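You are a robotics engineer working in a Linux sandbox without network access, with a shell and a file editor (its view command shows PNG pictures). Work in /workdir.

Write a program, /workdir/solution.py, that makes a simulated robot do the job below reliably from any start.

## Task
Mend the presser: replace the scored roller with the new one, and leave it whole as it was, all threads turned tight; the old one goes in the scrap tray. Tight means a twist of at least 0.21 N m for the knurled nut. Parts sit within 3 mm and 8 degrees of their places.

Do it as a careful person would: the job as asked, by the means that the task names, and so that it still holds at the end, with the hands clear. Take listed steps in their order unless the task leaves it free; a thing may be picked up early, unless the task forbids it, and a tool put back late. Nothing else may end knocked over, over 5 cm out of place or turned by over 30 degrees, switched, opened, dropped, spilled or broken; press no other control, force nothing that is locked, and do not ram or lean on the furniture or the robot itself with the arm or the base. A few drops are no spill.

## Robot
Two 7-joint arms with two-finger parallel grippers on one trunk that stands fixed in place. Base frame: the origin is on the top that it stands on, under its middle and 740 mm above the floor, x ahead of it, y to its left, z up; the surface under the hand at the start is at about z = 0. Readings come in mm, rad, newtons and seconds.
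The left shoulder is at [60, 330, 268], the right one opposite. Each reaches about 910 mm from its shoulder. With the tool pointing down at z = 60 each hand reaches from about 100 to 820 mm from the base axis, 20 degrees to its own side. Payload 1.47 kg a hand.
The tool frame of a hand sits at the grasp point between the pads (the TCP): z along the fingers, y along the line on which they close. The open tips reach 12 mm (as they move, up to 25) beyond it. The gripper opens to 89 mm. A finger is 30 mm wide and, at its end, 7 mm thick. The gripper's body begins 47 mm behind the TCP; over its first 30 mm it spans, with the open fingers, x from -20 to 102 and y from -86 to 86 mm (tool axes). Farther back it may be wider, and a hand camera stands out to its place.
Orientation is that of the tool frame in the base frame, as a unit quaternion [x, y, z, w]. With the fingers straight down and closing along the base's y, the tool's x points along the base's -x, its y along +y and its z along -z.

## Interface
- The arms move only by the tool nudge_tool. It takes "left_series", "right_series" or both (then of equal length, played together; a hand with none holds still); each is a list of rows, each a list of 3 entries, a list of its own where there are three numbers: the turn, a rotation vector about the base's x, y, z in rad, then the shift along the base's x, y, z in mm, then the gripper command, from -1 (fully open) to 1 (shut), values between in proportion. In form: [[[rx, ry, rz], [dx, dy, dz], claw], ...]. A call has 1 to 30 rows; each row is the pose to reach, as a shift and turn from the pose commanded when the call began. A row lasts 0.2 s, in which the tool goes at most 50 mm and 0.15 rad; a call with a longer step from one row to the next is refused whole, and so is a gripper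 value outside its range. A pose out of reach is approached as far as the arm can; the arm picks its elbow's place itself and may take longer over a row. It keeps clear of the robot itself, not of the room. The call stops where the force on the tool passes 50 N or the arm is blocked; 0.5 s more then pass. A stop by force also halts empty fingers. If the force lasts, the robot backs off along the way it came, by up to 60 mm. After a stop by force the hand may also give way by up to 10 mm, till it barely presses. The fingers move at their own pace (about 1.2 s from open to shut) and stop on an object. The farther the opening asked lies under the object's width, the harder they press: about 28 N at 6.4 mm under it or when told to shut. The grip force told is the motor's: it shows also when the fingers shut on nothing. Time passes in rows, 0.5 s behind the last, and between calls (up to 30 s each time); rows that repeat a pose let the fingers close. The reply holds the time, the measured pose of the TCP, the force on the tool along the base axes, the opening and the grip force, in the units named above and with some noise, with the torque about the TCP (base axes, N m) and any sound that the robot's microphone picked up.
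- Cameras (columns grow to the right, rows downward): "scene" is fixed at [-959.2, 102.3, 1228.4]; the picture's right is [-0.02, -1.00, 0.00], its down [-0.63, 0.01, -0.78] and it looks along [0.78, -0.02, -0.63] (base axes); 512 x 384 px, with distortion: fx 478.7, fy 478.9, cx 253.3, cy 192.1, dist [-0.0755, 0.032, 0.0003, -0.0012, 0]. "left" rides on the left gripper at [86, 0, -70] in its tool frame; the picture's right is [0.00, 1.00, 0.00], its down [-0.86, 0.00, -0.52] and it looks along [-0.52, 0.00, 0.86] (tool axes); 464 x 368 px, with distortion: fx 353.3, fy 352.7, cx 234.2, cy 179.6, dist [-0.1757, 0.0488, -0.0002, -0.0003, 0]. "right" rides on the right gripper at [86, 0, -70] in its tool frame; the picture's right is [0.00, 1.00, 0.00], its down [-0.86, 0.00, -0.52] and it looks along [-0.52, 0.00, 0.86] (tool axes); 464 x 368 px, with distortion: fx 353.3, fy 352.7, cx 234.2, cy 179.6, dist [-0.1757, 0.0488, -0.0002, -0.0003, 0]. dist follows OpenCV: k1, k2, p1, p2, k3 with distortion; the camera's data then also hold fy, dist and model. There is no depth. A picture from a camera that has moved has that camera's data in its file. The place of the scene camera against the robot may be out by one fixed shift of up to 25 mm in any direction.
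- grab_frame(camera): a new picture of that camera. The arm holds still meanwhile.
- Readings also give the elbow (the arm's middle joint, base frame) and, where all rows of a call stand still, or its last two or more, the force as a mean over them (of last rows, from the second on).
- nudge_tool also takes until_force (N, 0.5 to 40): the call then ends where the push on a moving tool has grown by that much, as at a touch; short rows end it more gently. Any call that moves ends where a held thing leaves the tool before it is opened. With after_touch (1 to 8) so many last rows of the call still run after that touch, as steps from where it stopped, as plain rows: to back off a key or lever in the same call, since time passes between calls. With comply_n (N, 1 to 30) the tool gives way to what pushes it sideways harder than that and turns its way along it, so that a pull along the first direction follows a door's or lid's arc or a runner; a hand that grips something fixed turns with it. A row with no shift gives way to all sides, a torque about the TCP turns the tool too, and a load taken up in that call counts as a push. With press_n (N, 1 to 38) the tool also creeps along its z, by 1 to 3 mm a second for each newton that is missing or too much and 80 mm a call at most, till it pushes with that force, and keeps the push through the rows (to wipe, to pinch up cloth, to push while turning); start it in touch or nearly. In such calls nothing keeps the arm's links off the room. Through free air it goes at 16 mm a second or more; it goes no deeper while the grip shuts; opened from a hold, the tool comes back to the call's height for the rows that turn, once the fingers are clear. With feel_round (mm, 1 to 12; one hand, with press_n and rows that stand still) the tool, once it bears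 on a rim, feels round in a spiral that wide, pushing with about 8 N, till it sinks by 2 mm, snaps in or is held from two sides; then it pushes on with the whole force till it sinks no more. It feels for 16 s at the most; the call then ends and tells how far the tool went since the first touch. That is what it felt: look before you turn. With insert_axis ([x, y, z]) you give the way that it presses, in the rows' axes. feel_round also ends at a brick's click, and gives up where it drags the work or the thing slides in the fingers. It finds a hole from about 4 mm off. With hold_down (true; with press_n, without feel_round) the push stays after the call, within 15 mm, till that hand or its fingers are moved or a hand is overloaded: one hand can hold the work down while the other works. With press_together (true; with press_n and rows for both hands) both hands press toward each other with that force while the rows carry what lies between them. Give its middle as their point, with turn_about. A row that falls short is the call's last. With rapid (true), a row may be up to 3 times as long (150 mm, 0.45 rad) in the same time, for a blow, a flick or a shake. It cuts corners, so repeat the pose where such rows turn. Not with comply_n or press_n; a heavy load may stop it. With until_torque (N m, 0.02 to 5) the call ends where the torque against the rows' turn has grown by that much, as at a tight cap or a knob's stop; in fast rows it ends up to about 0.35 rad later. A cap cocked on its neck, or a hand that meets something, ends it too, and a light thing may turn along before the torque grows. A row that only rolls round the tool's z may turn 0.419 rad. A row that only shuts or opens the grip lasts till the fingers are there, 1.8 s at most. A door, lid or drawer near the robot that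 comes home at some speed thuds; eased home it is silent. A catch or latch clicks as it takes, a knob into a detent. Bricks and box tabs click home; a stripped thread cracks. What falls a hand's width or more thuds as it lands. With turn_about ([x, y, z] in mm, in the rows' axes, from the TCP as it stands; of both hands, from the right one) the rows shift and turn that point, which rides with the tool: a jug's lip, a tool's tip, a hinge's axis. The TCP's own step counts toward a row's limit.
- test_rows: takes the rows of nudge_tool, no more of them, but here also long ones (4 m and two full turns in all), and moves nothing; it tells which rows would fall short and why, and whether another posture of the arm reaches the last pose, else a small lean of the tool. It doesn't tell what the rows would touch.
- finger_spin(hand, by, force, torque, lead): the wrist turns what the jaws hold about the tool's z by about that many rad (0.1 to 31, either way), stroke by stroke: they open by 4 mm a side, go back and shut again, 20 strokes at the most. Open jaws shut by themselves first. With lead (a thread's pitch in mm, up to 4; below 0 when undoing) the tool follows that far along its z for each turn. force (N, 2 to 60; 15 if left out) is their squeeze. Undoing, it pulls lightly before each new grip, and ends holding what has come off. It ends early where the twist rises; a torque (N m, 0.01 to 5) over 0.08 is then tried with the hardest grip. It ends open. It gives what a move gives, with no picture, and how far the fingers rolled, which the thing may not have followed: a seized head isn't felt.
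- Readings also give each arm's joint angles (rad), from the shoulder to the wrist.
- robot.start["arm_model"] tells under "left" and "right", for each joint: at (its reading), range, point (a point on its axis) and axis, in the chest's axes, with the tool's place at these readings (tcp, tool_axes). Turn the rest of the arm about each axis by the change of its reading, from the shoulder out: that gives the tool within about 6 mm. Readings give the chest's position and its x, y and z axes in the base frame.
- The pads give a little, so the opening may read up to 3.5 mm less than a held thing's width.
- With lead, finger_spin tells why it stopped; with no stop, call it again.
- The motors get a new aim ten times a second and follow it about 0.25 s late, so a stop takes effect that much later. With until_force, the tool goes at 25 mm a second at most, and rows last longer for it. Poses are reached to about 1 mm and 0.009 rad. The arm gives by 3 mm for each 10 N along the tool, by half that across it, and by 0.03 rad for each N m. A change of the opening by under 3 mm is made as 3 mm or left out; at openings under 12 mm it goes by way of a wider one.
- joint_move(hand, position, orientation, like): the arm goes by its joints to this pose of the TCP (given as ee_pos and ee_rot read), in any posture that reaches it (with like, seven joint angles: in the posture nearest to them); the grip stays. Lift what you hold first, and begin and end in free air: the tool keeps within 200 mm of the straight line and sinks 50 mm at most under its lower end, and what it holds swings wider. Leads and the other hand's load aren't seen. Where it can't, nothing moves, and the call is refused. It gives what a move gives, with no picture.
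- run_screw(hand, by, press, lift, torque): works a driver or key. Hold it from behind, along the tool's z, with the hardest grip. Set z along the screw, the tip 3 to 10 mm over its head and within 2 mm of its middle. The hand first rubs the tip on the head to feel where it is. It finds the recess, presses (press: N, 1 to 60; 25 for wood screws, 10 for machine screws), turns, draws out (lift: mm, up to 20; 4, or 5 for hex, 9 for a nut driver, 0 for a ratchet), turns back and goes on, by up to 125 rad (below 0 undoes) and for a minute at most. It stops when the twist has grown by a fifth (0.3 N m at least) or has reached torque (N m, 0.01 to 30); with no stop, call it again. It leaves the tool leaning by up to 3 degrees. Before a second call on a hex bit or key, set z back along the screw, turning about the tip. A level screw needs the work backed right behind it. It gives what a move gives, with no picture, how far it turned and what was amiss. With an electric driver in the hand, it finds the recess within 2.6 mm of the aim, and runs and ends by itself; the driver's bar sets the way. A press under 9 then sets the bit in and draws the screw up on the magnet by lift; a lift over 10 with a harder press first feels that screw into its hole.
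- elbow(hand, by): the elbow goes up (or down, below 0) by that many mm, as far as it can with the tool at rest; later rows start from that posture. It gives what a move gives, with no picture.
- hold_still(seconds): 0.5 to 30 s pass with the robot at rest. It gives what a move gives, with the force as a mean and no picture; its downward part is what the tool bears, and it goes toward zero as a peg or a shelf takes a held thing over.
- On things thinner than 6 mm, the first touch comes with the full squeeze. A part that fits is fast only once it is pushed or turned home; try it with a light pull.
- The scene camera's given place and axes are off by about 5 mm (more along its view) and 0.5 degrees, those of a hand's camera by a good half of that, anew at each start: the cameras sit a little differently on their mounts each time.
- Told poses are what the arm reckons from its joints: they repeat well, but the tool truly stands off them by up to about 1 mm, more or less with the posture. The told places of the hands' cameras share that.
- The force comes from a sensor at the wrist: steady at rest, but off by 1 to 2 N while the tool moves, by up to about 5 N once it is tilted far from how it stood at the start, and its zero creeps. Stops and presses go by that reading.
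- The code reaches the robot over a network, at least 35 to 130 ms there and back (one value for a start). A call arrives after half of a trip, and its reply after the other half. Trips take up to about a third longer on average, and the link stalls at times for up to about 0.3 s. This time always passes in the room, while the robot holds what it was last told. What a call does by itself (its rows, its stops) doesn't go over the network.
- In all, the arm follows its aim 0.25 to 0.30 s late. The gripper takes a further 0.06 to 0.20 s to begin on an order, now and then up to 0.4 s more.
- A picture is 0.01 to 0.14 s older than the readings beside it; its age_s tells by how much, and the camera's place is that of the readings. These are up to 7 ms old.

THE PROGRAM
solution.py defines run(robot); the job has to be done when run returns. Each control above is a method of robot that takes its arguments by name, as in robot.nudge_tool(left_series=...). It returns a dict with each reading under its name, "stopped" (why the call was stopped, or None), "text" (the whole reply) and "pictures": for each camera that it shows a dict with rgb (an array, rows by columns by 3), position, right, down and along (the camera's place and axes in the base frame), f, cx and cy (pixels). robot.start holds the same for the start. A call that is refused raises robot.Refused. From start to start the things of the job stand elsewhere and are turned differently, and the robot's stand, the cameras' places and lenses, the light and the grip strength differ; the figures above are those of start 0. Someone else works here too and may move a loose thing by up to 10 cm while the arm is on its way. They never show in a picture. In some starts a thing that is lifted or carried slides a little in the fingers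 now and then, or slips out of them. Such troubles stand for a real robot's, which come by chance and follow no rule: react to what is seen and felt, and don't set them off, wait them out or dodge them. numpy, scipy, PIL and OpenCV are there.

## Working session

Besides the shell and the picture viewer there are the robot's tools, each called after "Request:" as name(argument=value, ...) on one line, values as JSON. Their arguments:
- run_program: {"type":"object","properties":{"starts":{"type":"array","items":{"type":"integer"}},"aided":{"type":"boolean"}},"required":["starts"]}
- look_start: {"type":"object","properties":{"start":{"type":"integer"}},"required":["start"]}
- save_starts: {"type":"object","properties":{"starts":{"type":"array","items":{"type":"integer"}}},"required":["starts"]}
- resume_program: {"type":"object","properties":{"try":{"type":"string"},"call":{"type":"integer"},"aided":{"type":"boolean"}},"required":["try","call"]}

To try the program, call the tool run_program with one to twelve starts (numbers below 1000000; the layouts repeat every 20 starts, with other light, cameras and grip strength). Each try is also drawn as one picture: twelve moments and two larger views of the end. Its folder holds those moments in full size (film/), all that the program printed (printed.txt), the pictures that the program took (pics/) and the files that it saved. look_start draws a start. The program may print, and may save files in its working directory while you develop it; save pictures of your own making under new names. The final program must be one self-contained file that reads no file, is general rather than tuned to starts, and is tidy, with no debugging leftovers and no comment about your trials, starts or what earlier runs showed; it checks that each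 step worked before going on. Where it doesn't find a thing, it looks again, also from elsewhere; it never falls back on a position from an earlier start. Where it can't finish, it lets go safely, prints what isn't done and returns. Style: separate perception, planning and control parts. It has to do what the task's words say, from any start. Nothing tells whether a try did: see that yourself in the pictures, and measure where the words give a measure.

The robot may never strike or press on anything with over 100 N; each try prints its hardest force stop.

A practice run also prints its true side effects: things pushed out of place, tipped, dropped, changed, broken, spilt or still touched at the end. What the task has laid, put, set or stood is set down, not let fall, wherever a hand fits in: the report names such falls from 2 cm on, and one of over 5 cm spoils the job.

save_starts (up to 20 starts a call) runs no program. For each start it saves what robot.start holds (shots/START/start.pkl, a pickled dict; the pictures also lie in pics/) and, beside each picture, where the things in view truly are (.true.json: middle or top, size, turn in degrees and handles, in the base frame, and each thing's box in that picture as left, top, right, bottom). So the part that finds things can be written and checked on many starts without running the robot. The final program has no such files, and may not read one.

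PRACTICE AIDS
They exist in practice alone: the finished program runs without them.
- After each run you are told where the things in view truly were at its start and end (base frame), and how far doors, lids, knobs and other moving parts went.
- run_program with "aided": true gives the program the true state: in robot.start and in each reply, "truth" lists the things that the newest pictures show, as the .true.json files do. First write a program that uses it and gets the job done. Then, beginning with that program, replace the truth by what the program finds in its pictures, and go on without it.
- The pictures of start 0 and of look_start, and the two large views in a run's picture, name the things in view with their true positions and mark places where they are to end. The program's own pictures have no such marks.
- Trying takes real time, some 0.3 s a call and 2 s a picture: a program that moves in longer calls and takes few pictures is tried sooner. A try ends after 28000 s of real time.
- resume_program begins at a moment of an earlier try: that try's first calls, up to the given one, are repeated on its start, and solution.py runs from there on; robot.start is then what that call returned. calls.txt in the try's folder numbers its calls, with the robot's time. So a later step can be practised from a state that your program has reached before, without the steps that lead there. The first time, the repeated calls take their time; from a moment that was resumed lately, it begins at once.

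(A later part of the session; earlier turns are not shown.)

View /workdir/pics/m.png

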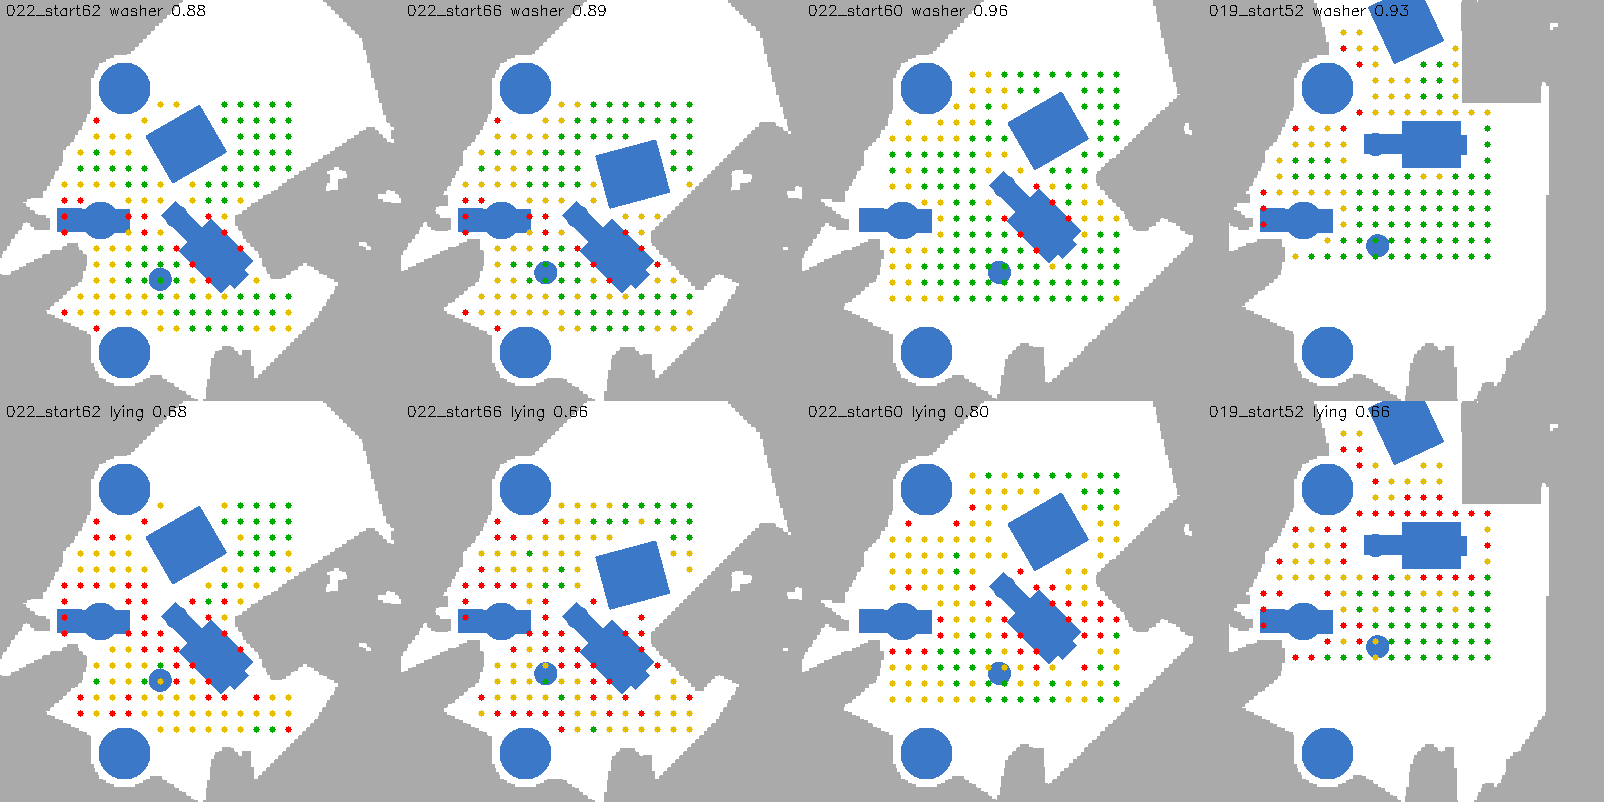

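```bash
cd /workdir && wc -l src/*.py && cat build.sh && cat src/a_head.py && cat stage/tumble.py
```

```text
  139 src/a_head.py
  331 src/b_see.py
  217 src/c_plan.py
  274 src/d_arm.py
  546 src/e_job.py
   46 src/z_dev.py
 1553 total
cd /workdir
if [ "$1" = final ]; then cat src/[a-e]_*.py | grep -vE '^\s*note\(' > solution.py
elif [ -n "$1" ]; then cat src/[a-e]_*.py stage/$1.py src/z_dev.py > solution.py
else cat src/[a-e]_*.py src/z_dev.py > solution.py; fi
python -c "import ast;ast.parse(open('solution.py').read())"
"""Mend the presser: take off nut, washer and scored roller, fit the new roller and rebuild.

Lengths are in mm and angles in rad, in the base frame unless stated otherwise. A hand's
"heading" is the way its camera side faces; its "twist" is that heading measured from the
line that runs from the arm's foot to the hand.
"""
from dataclasses import dataclass
from itertools import chain, groupby, product

import cv2
import numpy as np
from scipy.optimize import least_squares, minimize
from scipy.spatial.transform import Rotation


# ======================================================================================
# The things of the job
# ======================================================================================

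@dataclass(frozen=True)
class Part:
    """A round part with a bore, as it stands upright."""
    name: str
    profile: tuple      # (height, radius) along its side, from the underside up
    bore: float         # radius of the hole
    seat: float         # height of its underside on the presser
    grip: float         # height of the TCP over its underside when it is held
    opening: float      # of the jaws, to pass round it
    slant: float = 0.0  # of its axis from upright when it lies on its side; 0 if it cannot

    @property
    def height(self):
        return self.profile[-1][0]

    @property
    def face(self):
        return self.profile[-1][1]

    @property
    def radius(self):
        return max(radius for _, radius in self.profile)


ROLLER_PROFILE = ((0, 27), (5, 29), (20, 28.8), (45, 24), (70, 17.4))
NUT = Part("knurled nut", ((0, 15.3), (9, 16), (18, 15.3)), 5.75, 135, 28, 54, np.pi / 2)
WASHER = Part("retaining washer", ((0, 21.2), (4, 22), (8, 21.2)), 5.9, 127, 25.5, 66)
NEW_ROLLER = Part("new roller", ROLLER_PROFILE, 9.2, 56, 38, 80, 1.76)
OLD_ROLLER = Part("scored roller", ROLLER_PROFILE, 9.2, 56, 51, 80, 1.76)

STUD_TOP, STUD_END = 151.0, 4.1     # height and radius of the flat end of the threaded stud
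THREAD_PITCH, THREAD_LENGTH = 1.5, 9.0
THREAD_MOUTH = NUT.seat + THREAD_LENGTH   # height of the nut's underside where it meets the thread
TORQUE_AIM, TORQUE_LEAST = 0.36, 0.27   # N m; both leave a margin over what counts as tight
BEAM_TOP, BEAM_HALF_WIDTH, BEAM_BACK, BEAM_FRONT = 50.0, 25.0, -30.0, 230.0
TRAY_HALF, TRAY_RIM, TRAY_FLOOR = np.array([75.0, 65.0]), 40.0, 4.0

MIDDLE = (280.0, 60.0)              # of the ground that the arms work on
FULL_OPENING = 88.8
LYING_GRIP = 28.0                   # height of the TCP for a part that lies on its side
PALM, WRIST = 47.0, 247.0           # from the TCP back to the gripper's body and to the wrist
TRAVEL_HEIGHT = 235.0               # of an empty hand's TCP, well over the presser
HIGH = 335.0                        # the same for ways over things of unknown height
SURVEY_HEIGHT = 420.0
REST_HEIGHT = 450.0
CAMERA_DOWN_LEAN = 0.54             # with this lean of the tool its camera looks straight down
RIGHTING_LEAN = 1.15                # with this lean a part that was taken lying is stood up


class Trouble(Exception):
    """A step did not go as planned."""


class Lost(Trouble):
    """The held part is no longer between the jaws."""

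    def __init__(self, part, place):
        super().__init__(f"the {part.name} slipped from the hand")
        self.part, self.place = part, place


def wrap(angle):
    return (angle + np.pi) % (2 * np.pi) - np.pi


def unit(angle):
    return np.stack([np.cos(angle), np.sin(angle)], -1)


def distance(a, b):
    return float(np.linalg.norm(np.subtract(a[:2], b[:2])))


def at(spot, z):
    return np.array([spot[0], spot[1], z], float)


def tool_axes(heading, lean=0.0):
    """Axes (as columns) of a tool that points down, leant about its closing line."""
    c, s = unit(heading)
    level = np.array([[c, s, 0], [s, -c, 0], [0, 0, -1.0]])
    return level @ Rotation.from_rotvec([0, lean, 0]).as_matrix()


@dataclass
class Pose:
    """How a part rests on a level surface: upright, or on its side with its top end toward yaw."""
    part: Part
    spot: np.ndarray    # under the point of its axis at which it is taken
    level: float = 0.0
    yaw: float | None = None

    @property
    def lying(self):
        return self.yaw is not None

    @property
    def top(self):
        return self.level + (2 * self.part.radius if self.lying else self.part.height)

    def axes(self):
        """The part's own axes as columns, the last one along its bore."""
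        return Rotation.from_euler("ZY", [self.yaw, self.part.slant]).as_matrix() if self.lying else np.eye(3)

    def surface(self):
        """Points on rings round the part's side."""
        rays = unit(np.arange(20) * np.pi / 10)
        points = np.vstack([np.insert(radius * rays, 2, height - self.part.height / 3, axis=1)
                            for height, radius in self.part.profile]) @ self.axes().T
        return points + at(self.spot, self.level - points[:, 2].min())

    def rights_from(self, heading, lean):
        """Whether the lying part, taken with that heading and lean, comes near enough to upright at RIGHTING_LEAN."""
        reversible = self.part.profile[0][1] == self.part.face
        return bool(self.lying and (reversible or np.cos(heading - self.yaw) > 0)
                    and lean + self.part.slant < RIGHTING_LEAN + 0.43)

    def grip_point(self, lean=0.0):
        """Where the TCP goes to take the part; a leant hand needs more room for its fingertips."""
        return at(self.spot, self.level + (LYING_GRIP if self.lying else self.part.grip) + 10 * abs(lean))

def run(robot):
    """dev: lays or drops a part in random ways and has it fetched again"""
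    job = Job(robot); rng = np.random.default_rng(int(abs(robot.start['left_ee_pos'][0] * 10 + robot.start['right_ee_pos'][1] * 1000)) + SEED)
    job.attempt(job.get_ready); scene = job.scene
    if PART is NUT: job.attempt(job.remove_nut)
    for k in range(ROUNDS):
        note('STEP', 'round %d' % k); got = []
        if not job.attempt(lambda: got.append(job.fetch(PART, job.workers))): print('round', k, 'FAILED'); break
        arm = got[-1]
        if k == ROUNDS - 1: job.park(arm); print('all rounds done'); break
        try:
            for _ in range(200):
                spot = scene.axle + rng.uniform(-230, 230, 2); lean = rng.choice([1.25, 1.25, 1.0]); twist = rng.uniform(-2, 2)
                if scene.room(spot) < 100 or level_gap(scene.fixtures() + scene.loose_blocks(), spot) < 55: continue
                z = arm.hang_at(lean) + 15
                if stance_costs(scene, arm, PART, at(spot, z), np.array([twist]), lean)[0] < 60 and arm.reaches(at(spot, z), twist, lean, 10): break
            else: print('no place'); job.park(arm); continue
            note('LAY', spot, twist, lean, np.degrees(arm.azimuth(spot) + twist))
            job.travel(arm, spot, twist, lean); arm.lower(z, 6, 5); arm.open(88); arm.rise(TRAVEL_HEIGHT)
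            scene.last_seen[PART] = spot
        except Trouble as t:
            job.report(t); job.for_each_arm(job.empty_hand)
    job.for_each_arm(Arm.rest)
SEED, PART, ROUNDS = 0, NEW_ROLLER, 6
```

```bash
cd /workdir && cat src/b_see.py
```

```text
# ======================================================================================
# Perception
# ======================================================================================

def usual_tint(tints):
    """The commonest warm, pale tint, which is the table's."""
    near = (np.abs(tints[:, 0]) < 0.25) & (np.abs(tints[:, 1] + 0.28) < 0.22)
    for _ in range(3):
        usual = np.median(tints[near], axis=0) if near.any() else np.zeros(2)
        near = np.linalg.norm(tints - usual, axis=-1) < 0.05
    return usual


class View:
    """One picture of a hand camera, with its geometry and its colours against the table's."""

    def __init__(self, picture, mount, table_tint=None):
        self.picture = picture
        self.remount(mount)
        self.lens = np.array([[picture["f"], 0, picture["cx"]], [0, picture["fy"], picture["cy"]], [0, 0, 1.0]])
        self.dist = np.array(picture["dist"], float)
        rgb = np.asarray(picture["rgb"], np.float32)
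        self.sharp = np.sqrt(cv2.GaussianBlur(rgb, (0, 0), 0.7) + 6)
        self.light = np.log(cv2.GaussianBlur(rgb.mean(-1), (0, 0), 0.7) + 6)
        red, green, blue = np.log(cv2.GaussianBlur(rgb, (0, 0), 1.3) + 6).transpose(2, 0, 1)
        tint = np.dstack([red - green, blue - (red + green) / 2])
        self.table_tint = usual_tint(tint[self.light > 4]) if table_tint is None else table_tint
        self.redness, self.blueness = cv2.split((tint - self.table_tint).astype(np.float32))
        table = (np.hypot(self.redness, self.blueness) < 0.05) & (self.light > 3.7)
        self.bare = cv2.medianBlur(table.astype(np.uint8), 5).astype(np.float32)
        self.shade = np.median(self.light[table] if table.any() else self.light) - self.light

    def remount(self, mount):
        told = np.array([self.picture[name] for name in ("right", "down", "along")], float)
        self.position = np.array(self.picture["position"], float) + mount[:3] @ told
        self.axes = Rotation.from_rotvec(mount[3:]).as_matrix() @ told

    def project(self, points):
        local = (points - self.position) @ self.axes.T
        flat = np.clip(local[..., :2] / np.maximum(local[..., 2:], 1), -1.3, 1.3)
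        x, y, (k1, k2, p1, p2, k3) = flat[..., 0], flat[..., 1], self.dist
        r = x * x + y * y
        gain = 1 + r * (k1 + r * (k2 + r * k3))
        bent = np.stack([x * gain + 2 * p1 * x * y + p2 * (r + 2 * x * x),
                         y * gain + 2 * p2 * x * y + p1 * (r + 2 * y * y)], -1)
        return bent * self.lens[[0, 1], [0, 1]] + self.lens[:2, 2]

    def hit(self, pixels, z):
        """Where the rays through the pixels meet the level z."""
        flat = cv2.undistortPoints(np.array(pixels, float).reshape(-1, 1, 2), self.lens, self.dist)
        rays = np.insert(flat.reshape(-1, 2), 2, 1, axis=1) @ self.axes
        return (self.position + rays * (z - self.position[2]) / rays[:, 2:])[:, :2]

    def sample(self, layer, points, outside=0.0):
        """A layer of the picture at a two-dimensional array of points in space."""
        pixels = self.project(points).astype(np.float32)
        return cv2.remap(layer, pixels[..., 0], pixels[..., 1], cv2.INTER_LINEAR, borderValue=[outside] * 3)

    def covers(self, points):
        return self.sample(np.ones_like(self.light), points) > 0.99

    def bare_behind(self, points):
        return self.sample(self.bare, points) > 0.5


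def level_grid(centre, z, reach, step):
    """Points of a square at height z; columns run along x and rows along y."""
    steps = np.arange(-int(reach / step), int(reach / step) + 1) * step
    x, y = np.meshgrid(centre[0] + steps, centre[1] + steps)
    return np.dstack([x, y, np.full_like(x, z)])


def correlate(image, kernel):
    return cv2.filter2D(image.astype(np.float32), -1, kernel.astype(np.float32), borderType=cv2.BORDER_CONSTANT)


def ring_mean(image, inner, outer, step):
    """For each point of a level grid, the mean of image over a ring round it."""
    radii = np.linalg.norm(level_grid((0, 0), 0, outer, step), axis=-1)
    ring = (radii >= inner) & (radii <= outer)
    return correlate(image, ring / ring.sum())


def box_mean(image, yaw, along, across, step):
    """For each point of a level grid, the mean of image over a turned rectangle beside it."""
    grid = level_grid((0, 0), 0, np.hypot(np.abs(along).max(), np.abs(across).max()), step)[..., :2]
    a, b = grid @ unit(yaw), grid @ unit(yaw + np.pi / 2)
    box = (a >= along[0]) & (a <= along[1]) & (b >= across[0]) & (b <= across[1])
    return correlate(image, box / box.sum())


def ramp(value, low, high):
    return np.clip((value - low) / (high - low), 0, 1)


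def peak(score):
    return np.unravel_index(score.argmax(), score.shape)


def agreed(views, layer_of, grid):
    """Mean of a layer over the views that cover each point; heights other than the grid's blur."""
    total = sum(view.sample(layer_of(view).astype(np.float32), grid) for view in views)
    return total / np.maximum(sum(view.covers(grid).astype(float) for view in views), 1)


def find_presser(views, centre=MIDDLE, step=5.0):
    """The axle's place and the beam's direction: a blue bar with a dark roller and a nut on its end."""
    def layer(z, layer_of):
        return agreed(views, layer_of, level_grid(centre, z, 450, step))

    blue = layer(BEAM_TOP, lambda view: view.blueness > 0.6)
    bare = layer(BEAM_TOP, lambda view: view.bare)
    nut = ring_mean(layer(NUT.seat + NUT.height, lambda view: (view.blueness < -0.15) | (view.light > 5.3)), 0, 14, step)
    roller = ring_mean(layer(85, lambda view: (1 - view.bare) * (view.blueness < 0.6)), 0, 22, step)
    best = (0.0, None, None)
    for yaw in np.radians(np.arange(0, 360, 5)):
        bar = box_mean(blue, yaw, (30, BEAM_FRONT), (-20, 20), step)
        flanks = sum(box_mean(bare, yaw, (-20, BEAM_FRONT), side, step) for side in ((-70, -35), (35, 70))) / 2
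        score = bar * flanks * nut * roller
        if score.max() > best[0]:
            best = (score.max(), level_grid(centre, 0, 450, step)[peak(score)][:2], yaw)
    return best[1:] if best[0] > 0.04 else None


def find_tray(views, centre=(280, 200), reach=500, step=3.0):
    """The tray's middle and turn: a red rectangle of its size with no table showing in it."""
    grid = level_grid(centre, 0.75 * TRAY_RIM, reach, step)
    red = agreed(views, lambda view: (view.redness > 0.3) & (view.blueness > -0.6), grid)
    bare = agreed(views, lambda view: view.bare, grid)
    best = (0.0, None, None)
    for yaw in np.radians(np.arange(0, 180, 5)):
        score = box_mean(red - bare, yaw, TRAY_HALF[0] * np.array([-1, 1]), TRAY_HALF[1] * np.array([-1, 1]), step)
        if score.max() > best[0]:
            best = (score.max(), grid[peak(score)][:2], yaw)
    return best[1:] if best[0] > 0.35 else None


def roundness(image, radius, step):
    """For each point of a level grid, how much of a circle of that radius round it is an edge."""
    gx, gy = (cv2.Sobel(image, cv2.CV_32F, 1 - k, k) / (8 * step) for k in (0, 1))
    weight = 1 / ((gx * gx + gy * gy).sum(-1) + 0.25 ** 2)
    grid = level_grid((0, 0), 0, radius + 2 * step, step)
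    band = np.maximum(0, 1 - np.abs(np.linalg.norm(grid, axis=-1) - radius) / (1.2 * step))
    double = 2 * np.arctan2(grid[..., 1], grid[..., 0])
    return (correlate((gx * gx - gy * gy).sum(-1) * weight, band * np.cos(double))
            + correlate(2 * (gx * gy).sum(-1) * weight, band * np.sin(double))) / band.sum()


def find_face(view, part, z, near, reach, allowed=None):
    """The likeliest allowed place of a part's top face at height z within reach of near, with its score."""
    step = 1.0 if reach > 20 else 0.5
    grid = level_grid(near, z, reach + part.face + 4, step)
    image = view.sample(view.sharp, grid)

    def face_mean(layer):
        return ring_mean(view.sample(layer, grid), part.bore + 2, part.face - 2, step)

    shape = (np.maximum(roundness(image, part.bore, step), 0) + 0.1) * (np.maximum(roundness(image, part.face, step), 0) + 0.1)
    blueness, light, shade = face_mean(view.blueness), face_mean(view.light), face_mean(view.shade)
    depth = light - ring_mean(view.sample(view.light, grid), 0, part.bore - 1.5, step)
    glare = ramp(light, 5.2, 5.4)
    if part is NUT:
        colour = np.maximum(ramp(-blueness, 0.1, 0.3) * ramp(-face_mean(view.redness), -0.6, -0.4), glare)
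    elif part is WASHER:
        colour = ramp(blueness, 0.05, 0.12) * ramp(-blueness, -0.6, -0.45) * ramp(light, 3.4, 3.8)
    elif part is NEW_ROLLER:
        colour = ramp(blueness, -0.03, 0.02) * ramp(-blueness, -0.4, -0.3) * ramp(depth, 0.15, 0.5) * ramp(-shade, -0.35, -0.15)
    else:
        colour = ramp(shade, 0.2, 0.4) * ramp(blueness, 0.0, 0.05)
    score = np.sqrt(shape) * colour * (np.linalg.norm(grid[..., :2] - near[:2], axis=-1) <= reach)
    score *= ring_mean(view.covers(grid), 0, part.bore + 3, step) > 0.99
    if allowed:
        score *= allowed(grid)
    return grid[peak(score)][:2], float(score.max())


def fit_rims(view, centre, z, rims, windows=(2.2, 1.4, 1.2)):
    """Fits concentric edges on the level z; gives their middle, their radii and the share that fitted.

    A rim is (radius, sign): the sign is 1 where it is darker inside, -1 where lighter, else 0.
    """
    rays = unit(np.arange(120) * 2 * np.pi / 120)
    terms = np.vstack([np.c_[rays, np.tile(which, (len(rays), 1))] for which in np.eye(len(rims))])
    circles = np.r_[centre[:2], [radius for radius, _ in rims]]
    signs = terms[:, 2:] @ [sign for _, sign in rims]
    for window in windows:
        offsets = np.arange(-window, window + 0.01, 0.1)
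        radii = (terms[:, 2:] @ circles[2:])[:, None] + offsets
        points = np.insert(circles[:2] + terms[:, None, :2] * radii[..., None], 2, z, axis=-1)
        change = np.gradient(cv2.blur(view.sample(view.sharp, points), (5, 3)), axis=1) * 10
        slope = np.linalg.norm(change, axis=-1) * (change.sum(-1) * signs[:, None] >= 0)
        crest = np.maximum(slope - 0.5 * slope.max(1, keepdims=True), 0) + 1e-9
        shifts = crest @ offsets / crest.sum(1)
        weights = (ramp(slope.max(1), 0.2, 1.0) * view.covers(points).all(1)
                   * (np.abs(offsets[slope.argmax(1)]) < window - 0.15))
        update = np.zeros_like(circles)
        for tolerance in (1.5, 0.8, 0.5, 0.4, 0.4):
            trust = weights / (1 + ((shifts - terms @ update) / tolerance) ** 2) ** 2
            update = np.linalg.solve(terms.T * trust @ terms + 0.2 * np.eye(len(circles)), terms.T * trust @ shifts)
        circles += update
    return circles[:2], circles[2:], float(trust.mean())


def fit_face(view, part, z, centre):
    """The middle of a top face taken to lie at z, the height that its size speaks for, and the share that fitted."""
    centre, (bore, face), share = fit_rims(view, centre, z, [(part.bore, 1), (part.face, 0)])
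    middle, _, bore_share = fit_rims(view, centre, z, [(bore, 1)], (1.0, 1.0))
    if bore_share > 0.7 and distance(middle, centre) < 0.8 and part.radius < 25:
        centre = middle
    return centre, view.position[2] - (view.position[2] - z) * part.face / face, share


def likeness(view, part):
    """How much each pixel has the colour of a part's side."""
    if part is NUT:
        layer = ramp(-view.blueness, 0.05, 0.25) * ramp(-view.redness, -0.6, -0.4)
    elif part is NEW_ROLLER:
        layer = ramp(view.blueness - view.redness, 0.04, 0.11) * ramp(-view.blueness, -0.3, -0.2) * ramp(-view.shade, -0.7, -0.4)
    else:
        layer = ramp(view.blueness - view.redness, 0.04, 0.11) * ramp(-view.blueness, -0.6, -0.45) * ramp(view.shade, 0.3, 0.6)
    return layer.astype(np.float32)


def outline_match(view, layer, pose):
    """How much a layer falls off across the outline of a part in that pose, and the share of it that is in view."""
    corners = cv2.convexHull(view.project(pose.surface()).astype(np.float32))[:, 0]
    corners = np.vstack([corners, corners[:1]])
    run = np.r_[0, np.cumsum(np.linalg.norm(np.diff(corners, axis=0), axis=-1))]
    outline = np.stack([np.interp(np.arange(60) * run[-1] / 60, run, corners[:, k]) for k in (0, 1)], -1)
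    pixels = outline.mean(0) + (outline - outline.mean(0)) * np.array([0.6, 0.8, 0.93, 1.07, 1.2])[:, None, None]
    values = cv2.remap(layer, *cv2.split(pixels.astype(np.float32)), cv2.INTER_LINEAR).mean(1)
    return float(values @ [0.25, 0.35, 0.4, -0.55, -0.45]), ((outline > 0) & (outline < layer.shape[::-1])).all(-1).mean()


def find_lying(view, part, level, near, reach, allowed):
    """The likeliest pose of a part that lies on its side within reach of near, with its score."""
    layer, step = likeness(view, part), part.radius / 10
    grid = level_grid(near, level + part.radius, reach + 3 * part.radius, step)
    seen, outer = view.sample(layer, grid), np.hypot(part.radius, part.height / 2) + 4
    blobs = ((ring_mean(seen, 0, 0.7 * min(part.radius, part.height / 2), step) - ring_mean(seen, outer, outer + 12, step))
             * ring_mean(view.sample(view.bare, grid) + (view.sample(view.redness, grid) > 0.5), outer, outer + 12, step)
             * allowed(grid) * (np.linalg.norm(grid[..., :2] - near[:2], axis=-1) <= reach))
    if blobs.max() < 0.1:
        return None, 0.0

    def pose(unknown):
        yaw = unknown[2] / part.radius
        return Pose(part, unknown[:2] - unit(yaw) * part.height / 6, level, wrap(yaw))

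    guesses = [np.r_[grid[peak(blobs)][:2], part.radius * k * np.pi / 4] for k in range(8)]
    fit = min((minimize(lambda unknown: -outline_match(view, layer, pose(unknown))[0], guess, method="Nelder-Mead",
                        options=dict(initial_simplex=guess + step * np.eye(4, 3) * [2, 2, 4], xatol=0.3, fatol=0.003))
               for guess in guesses), key=lambda fit: fit.fun)
    return pose(fit.x), -fit.fun


def find_upright(view, part, near, reach, surfaces):
    """The pose of a part that stands within reach of near on one of the surfaces, or None."""
    (spot, score), level = max(((find_face(view, part, level + part.height, near, reach, allowed), level)
                                for level, allowed in surfaces), key=lambda found: found[0][1])
    note("    face", part.name, spot, level, score)
    return Pose(part, fit_face(view, part, level + part.height, spot)[0], level) if score > 0.65 else None


def find_loose(view, part, surfaces):
    """The likeliest pose of a part in a picture from high above, with a score of 1 where there is no doubt."""
    pose = find_upright(view, part, view.position, 400, surfaces)
    if pose or not part.slant:
        return pose, float(pose is not None)
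    return max((find_lying(view, part, level, view.position, 400, allowed) for level, allowed in surfaces),
               key=lambda found: found[1])


def find_again(view, pose, surfaces):
    """Where a part is now that was seen in that pose, or None; a lying one is only confirmed."""
    if not pose.lying:
        return find_upright(view, pose.part, pose.spot, 130, surfaces)
    match, share = outline_match(view, likeness(view, pose.part), pose)
    note("    confirm", match, share)
    return pose if match >= 0.35 * share else None


def find_stud(view, near, reach):
    """The middle of the stud's end as it shows inside the seated nut, or None."""
    centre, score = find_face(view, NUT, NUT.seat + NUT.height, near, reach)
    if score < 0.6:
        return None
    centre = fit_rims(view, centre, NUT.seat + NUT.height, [(NUT.bore, 1), (NUT.face, 0)])[0]
    middle, _, share = fit_rims(view, centre, STUD_TOP, [(STUD_END, -1)], (1.2, 0.9, 0.9))
    return middle if share > 0.4 else centre


def topmost_part(view, axle, beam_angle):
    """The uppermost part on the axle, or None where the axle is bare."""
    for part, lift in ((NUT, 0), (NUT, THREAD_LENGTH / 2), (NUT, THREAD_LENGTH), (WASHER, 0)):
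        if find_face(view, part, part.seat + part.height + lift, axle, 3)[1] > 0.5:
            return part
    beam = level_grid(axle, BEAM_TOP, 60, 2.0)
    along, across = ((beam[..., :2] - axle) @ unit(beam_angle + turn) for turn in (0, np.pi / 2))
    passing = beam + (view.position - beam) * 20 / (view.position[2] - BEAM_TOP)
    behind_roller = ((along > BEAM_BACK + 2) & (np.abs(across) < BEAM_HALF_WIDTH - 2) & (np.hypot(along, across) > 23)
                     & (np.linalg.norm(passing[..., :2] - axle, axis=-1) < NEW_ROLLER.radius - 3))
    note("   top", behind_roller.sum(), (view.sample(view.blueness, beam)[behind_roller] > 0.6).mean(), np.median(view.sample(view.shade, beam)[behind_roller]))
    if (view.sample(view.blueness, beam)[behind_roller] > 0.6).mean() > 0.25:
        return None
    return OLD_ROLLER if np.median(view.sample(view.shade, beam)[behind_roller]) > 0.6 else NEW_ROLLER


def tray_holds_roller(view, tray):
    """Whether something dark and of a roller's size shows inside the tray."""
    centre, yaw = tray
    grid = level_grid(centre, 0.75 * TRAY_RIM, 100, 2.0)
    inside = (np.abs((grid[..., :2] - centre) @ unit(np.array([yaw, yaw + np.pi / 2])).T) < TRAY_HALF - 5).all(-1)
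    dark = (view.sample(view.redness, grid) < 0.12) & (view.sample(view.shade, grid) > 0.6)
    note("   dark", (dark & inside).sum() * 4)
    return (dark & inside).sum() * 2.0 ** 2 > 1600


def calibrate(views, pixels, axle):
    """The axle's place and the camera's true mounting, from views of the nut from all round."""
    def errors(unknown):
        misses = []
        for view, pixel in zip(views, pixels):
            view.remount(unknown[2:])
            misses.append(view.project(at(unknown, STUD_TOP)) - pixel)
        return np.r_[np.hstack(misses) / 0.4, unknown[2:] / np.repeat([3.0, 0.005], 3)]

    fit = least_squares(errors, np.r_[axle, np.zeros(6)], loss="soft_l1", x_scale=np.repeat([1, 1, 0.003], [2, 3, 3]))
    return fit.x[:2], fit.x[2:]
```

```bash
cd /workdir && cat src/c_plan.py
```

```text
# ======================================================================================
# Planning
# ======================================================================================

@dataclass
class Block:
    """An upright obstacle: a rectangle with rounded corners, from the table up to top."""
    centre: np.ndarray
    half: tuple
    yaw: float
    rounding: float
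    top: float

    def level_gap(self, points):
        """Level distance of each point from the block's ground plan, below zero inside it."""
        offset = points[..., :2] - self.centre
        local = np.abs(offset @ unit(np.array([self.yaw, self.yaw + np.pi / 2])).T) - self.half
        return np.linalg.norm(np.maximum(local, 0), axis=-1) + np.minimum(local.max(-1), 0) - self.rounding

    def gap(self, points):
        return np.maximum(self.level_gap(points), points[..., 2] - self.top)


def post(centre, radius, top):
    return Block(np.array(centre[:2], float), (0, 0), 0.0, radius, top)


def level_gap(blocks, points):
    return np.min([block.level_gap(points) for block in blocks], axis=0)


MAP_STEP = 5.0
UNKNOWN_TOP = 280.0                 # what may stand on ground that was not seen to be bare
WAY_MARGIN = 16.0
ARM_FEET = [post((60, 330), 65, 400), post((60, -330), 65, 400)]
MAST, MAST_FOOT, MAST_CLAMP = post((0, 0), 25, 700), post((0, 0), 47, 50), Block(np.array([-18.0, 0]), (92, 30), 0.0, 0, 108)
LEANS = (0.0, -0.17, 0.17, -0.3, 0.35, -0.45, 0.5)
STANCE_TWISTS = np.radians(np.arange(-150, 151, 15))


def hand_outline(opening):
    """Points on fingers, links, body, camera and wrist, in the tool frame."""
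    half = opening / 2
    layers = [(-15, 15, half, half + 12, 22), (-15, 15, half, half + 28, -12), (-20, 20, 0, half + 42, -30),
              (-20, 102, 0, 45, -PALM), (-42, 115, 0, 50, -77)]
    hand = [(x, side * y, z) for x0, x1, y0, y1, z in layers for side in (-1, 1)
            for x in np.linspace(x0, x1, int((x1 - x0) / 15) + 2) for y in np.linspace(y0, y1, int((y1 - y0) / 15) + 2)]
    wrist = [(*(48 * unit(k * np.pi / 4)), -z) for k in range(8) for z in np.arange(110, WRIST + 60, 32)]
    return np.array(hand + wrist)


def limb_points(arm, points, tools, outline):
    """For poses of the TCP, points on a hand of that outline and on the forearm behind it."""
    wrists = points - WRIST * tools[:, :, 2]
    back = np.arctan2(*(arm.base - wrists[:, :2]).T[::-1])
    forearm = [wrists + np.c_[along * unit(back) + side * unit(back + np.pi / 2), np.full(len(back), 0.45 * max(0, along - 80) - 50)]
               for along in range(50, 220, 40) for side in (-90, -30, 30, 90)]
    return outline @ tools.transpose(0, 2, 1) + points[:, None], np.stack(forearm, 1)


class Scene:
    """What has been seen: where the things are and where the table is bare."""

    def __init__(self):
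        self.axle = self.beam_angle = self.tray = None
        self.loose = {}                 # the poses of the parts that are off the presser
        self.last_seen = {}
        self.grid = level_grid(MIDDLE, 0, 700, MAP_STEP)
        self.distances = np.full(self.grid.shape[:2], np.inf)

    def map_ground(self, views):
        """Marks as unknown all ground that is neither seen to be bare nor under a known thing."""
        free = np.any([view.bare_behind(self.grid) for view in views], axis=0)
        free |= level_gap(self.fixtures() + self.loose_blocks(), self.grid) < 20
        unknown = cv2.morphologyEx((~free).astype(np.uint8), cv2.MORPH_OPEN, np.ones((5, 5)))
        self.distances = MAP_STEP * cv2.distanceTransform(1 - unknown, cv2.DIST_L2, 5)

    def room(self, points):
        """Level distance of each point from unknown ground."""
        cells = np.clip(np.rint((points[..., :2] - self.grid[0, 0, :2]) / MAP_STEP), 0, len(self.grid) - 1).astype(int)
        return self.distances[cells[..., 1], cells[..., 0]]

    def presser(self):
        """The beam, its clamps and the axle with all that may be on it."""
        along = unit(self.beam_angle)
        return [Block(self.axle + along * (BEAM_BACK + BEAM_FRONT) / 2, ((BEAM_FRONT - BEAM_BACK) / 2, BEAM_HALF_WIDTH),
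                      self.beam_angle, 0, BEAM_TOP),
                Block(self.axle + along * 140, (75, 58), self.beam_angle, 0, 75),
                post(self.axle, OLD_ROLLER.radius, NUT.seat + NUT.height)]

    def tray_blocks(self):
        """The tray's floor and its four walls."""
        centre, yaw = self.tray
        walls = [Block(centre + TRAY_HALF[k % 2] * unit(yaw + k * np.pi / 2), (0, TRAY_HALF[1 - k % 2]),
                       yaw + k * np.pi / 2, 4, TRAY_RIM) for k in range(4)]
        return [Block(centre, tuple(TRAY_HALF), yaw, 0, TRAY_FLOOR)] + walls

    def fixtures(self):
        return ARM_FEET + [MAST, MAST_FOOT, MAST_CLAMP] + self.presser() + self.tray_blocks()

    def loose_blocks(self, without=None):
        return [post(pose.spot, pose.part.radius + pose.lying * pose.part.height / 4, pose.top)
                for pose in self.loose.values() if pose.part is not without]

    def surfaces(self):
        """The levels that a part may rest on, each with a test of whether points lie over it."""
        beam, _, axle = self.presser()
        floor, solids = self.tray_blocks()[0], ARM_FEET + [MAST_FOOT, beam]
        return [(0.0, lambda points: (level_gap(solids + [floor], points) > 0) & (self.room(points) > 0)),
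                (TRAY_FLOOR, lambda points: floor.level_gap(points) < 0),
                (BEAM_TOP, lambda points: (beam.level_gap(points) < 0) & (axle.level_gap(points) > 0))]

    def skyline(self, points):
        """Height of what stands near each point; a loose part counts wherever someone may have pushed it."""
        tops = [block.top * (block.level_gap(points) < 20) for block in self.fixtures() if block.top < HIGH]
        tops += [block.top * (block.level_gap(points) < 100) for block in self.loose_blocks()]
        return np.max(tops + [UNKNOWN_TOP * (self.room(points) < 12)], axis=0)

    def raise_way(self, arm, poses, floor):
        """Sets the poses of a way just high enough, and not under floor, for arm and load to clear all below them."""
        points, tools = (np.array(column) for column in zip(*poses))
        limbs = np.hstack(limb_points(arm, points, tools, arm.outline))
        needed = np.clip(points[:, 2] + (self.skyline(limbs) + WAY_MARGIN - limbs[..., 2]).max(1), floor, HIGH)
        order = np.arange(len(poses))
        heights = np.maximum((needed - 35 * np.maximum(np.abs(order[:, None] - order) - 1, 0)).max(1),
                             points[0, 2] - 35 * order)
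        return [(at(point, z), axes) for point, z, axes in zip(points, heights, tools)]


def stretch_cost(arm, spot):
    """Low where an arm works at ease; close to its foot the elbow swings far out behind."""
    radius = distance(spot, arm.base)
    return 2.0 * max(0, 245 - radius) + 0.02 * abs(radius - 380) + 0.5 * max(0, radius - 620)


def stance_costs(scene, arm, part, point, twists, lean):
    """For each twist, how cramped the arm is round a part with its TCP at point; infinite where it does not fit."""
    tools = np.array([tool_axes(arm.azimuth(point) + twist, lean) for twist in twists])
    hands, forearms = limb_points(arm, np.tile(point, (len(tools), 1)), tools, hand_outline(part.opening))
    gaps = np.min([block.gap(hands).min(-1) for block in scene.fixtures() + scene.loose_blocks(part)], axis=0)
    shoulder = np.linalg.norm(hands[..., :2] - arm.base * [1, -1], axis=-1).min(-1)
    blind_hand, blind_arm = (((scene.room(limb) < 8) & (limb[..., 2] < UNKNOWN_TOP)).mean(-1) for limb in (hands, forearms))
    stretch = np.array([stretch_cost(arm, wrist) for wrist in point - WRIST * tools[:, :, 2]])
    costs = (np.maximum(0, 25 - gaps) + 8 * np.maximum(0, 4 - gaps) + 0.5 * np.maximum(0, 160 - shoulder)
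             + 200 * (blind_hand + blind_arm) + 3 * np.abs(twists) + stretch)
    fits = (gaps > -5) & (blind_hand < 0.2) if lean < RIGHTING_LEAN else (gaps > 10) & (blind_hand + blind_arm == 0)
    return np.where(fits & (blind_arm < 0.2) & (stretch < 40) & (np.abs(twists) < 2.7), costs, np.inf)


@dataclass(frozen=True)
class Stance:
    """A way to hold a part: with which arm, how turned and leant, and with the TCP at what height."""
    arm: "Arm"
    twist: float
    lean: float
    height: float


def rank_stances(scene, arms, pose):
    """Ways to hold a part in that pose, each with its cost; a tall part may also be taken by its upper end."""
    costs = {}
    for arm, lean, higher in product(arms, LEANS, (0, 24) if pose.top - pose.level > 60 else (0,)):
        azimuth, point = arm.azimuth(pose.spot), pose.grip_point(lean) + [0, 0, higher]
        twists = wrap(pose.yaw - azimuth + np.array([0, np.pi])) if pose.lying else STANCE_TWISTS
        for twist, cost in zip(twists, stance_costs(scene, arm, pose.part, point, twists, lean)):
            if cost < np.inf:
                manner = -40 if pose.rights_from(azimuth + twist, lean) else 100 * abs(lean) + 3 * higher
                costs[Stance(arm, twist, lean, point[2])] = cost + manner
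    return costs


def rank_parking(scene, arm, taker, lean):
    """Bare spots for arm to lay its part on and for taker to fetch it from, as (cost, spot, twist), best first."""
    part, spots = arm.held, level_grid(scene.axle, 0, 360, 20.0).reshape(-1, 3)
    room, gaps = scene.room(spots), level_gap(scene.fixtures(), spots)
    cramp = np.maximum(0, 200 - level_gap(ARM_FEET, spots)) + np.maximum(0, 130 - MAST.level_gap(spots))
    ways = np.linspace(at(arm.aim, 0), spots, 12)[2:]
    crossing = (level_gap(scene.fixtures(), ways) < 15).mean(0) + (scene.room(ways) < 60).mean(0)
    length = np.linalg.norm(spots[:, :2] - arm.aim[:2], axis=-1) + np.linalg.norm(spots[:, :2] - scene.axle, axis=-1)
    costs = 0.15 * np.maximum(0, 130 - room) + 0.2 * np.maximum(0, 80 - gaps) + 0.3 * cramp + (0.04 + 0.06 * crossing) * length
    bare = (room > 65) & (gaps > 45) & (level_gap(scene.loose_blocks(part) + ARM_FEET, spots) > part.radius + 35)
    sideways = arm.load_lies and lean < RIGHTING_LEAN
    twists = np.radians([-90, 90] if sideways else [-120, -90, -60, -30, 0, 30, 60, 90, 120])
    places = []
    for k in sorted(np.flatnonzero(bare), key=lambda k: costs[k]):
        spot = spots[k, :2]
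        if len(places) < 40 and stretch_cost(taker, spot) < 10:
            stances = stance_costs(scene, arm, part, at(spot, arm.hang_at(lean)), twists, lean) + 2 * np.abs(twists - arm.twist)
            if stances.min() < np.inf:
                places.append((costs[k] + stances.min(), spot, twists[stances.argmin()]))
    return sorted(places, key=lambda place: place[0])


def longest_run(values, allowed):
    """First and last value of the longest unbroken run of allowed ones."""
    runs = [[value for value, _ in run] for ok, run in groupby(zip(values, allowed), lambda pair: pair[1]) if ok]
    run = max(runs, key=len, default=[0.0])
    return run[0], run[-1]


class HoleSearch:
    """Keeps the odds of where a bore lies against its pin while tries come down beside it."""

    def __init__(self, play, spread):
        steps = np.arange(-5, 5.1, 0.2)
        self.grid = np.stack(np.meshgrid(steps, steps), -1)
        self.odds = (1 + (self.grid ** 2).sum(-1) / (2 * spread ** 2)) ** -2
        self.play = play

    def missed(self, offset):
        self.odds *= np.where(np.linalg.norm(self.grid - offset, axis=-1) < self.play, 0.15, 1)

    def best(self):
        chance = cv2.GaussianBlur(self.odds, (0, 0), 2.5 * self.play)
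        return self.grid[np.unravel_index(chance.argmax(), chance.shape)]
```

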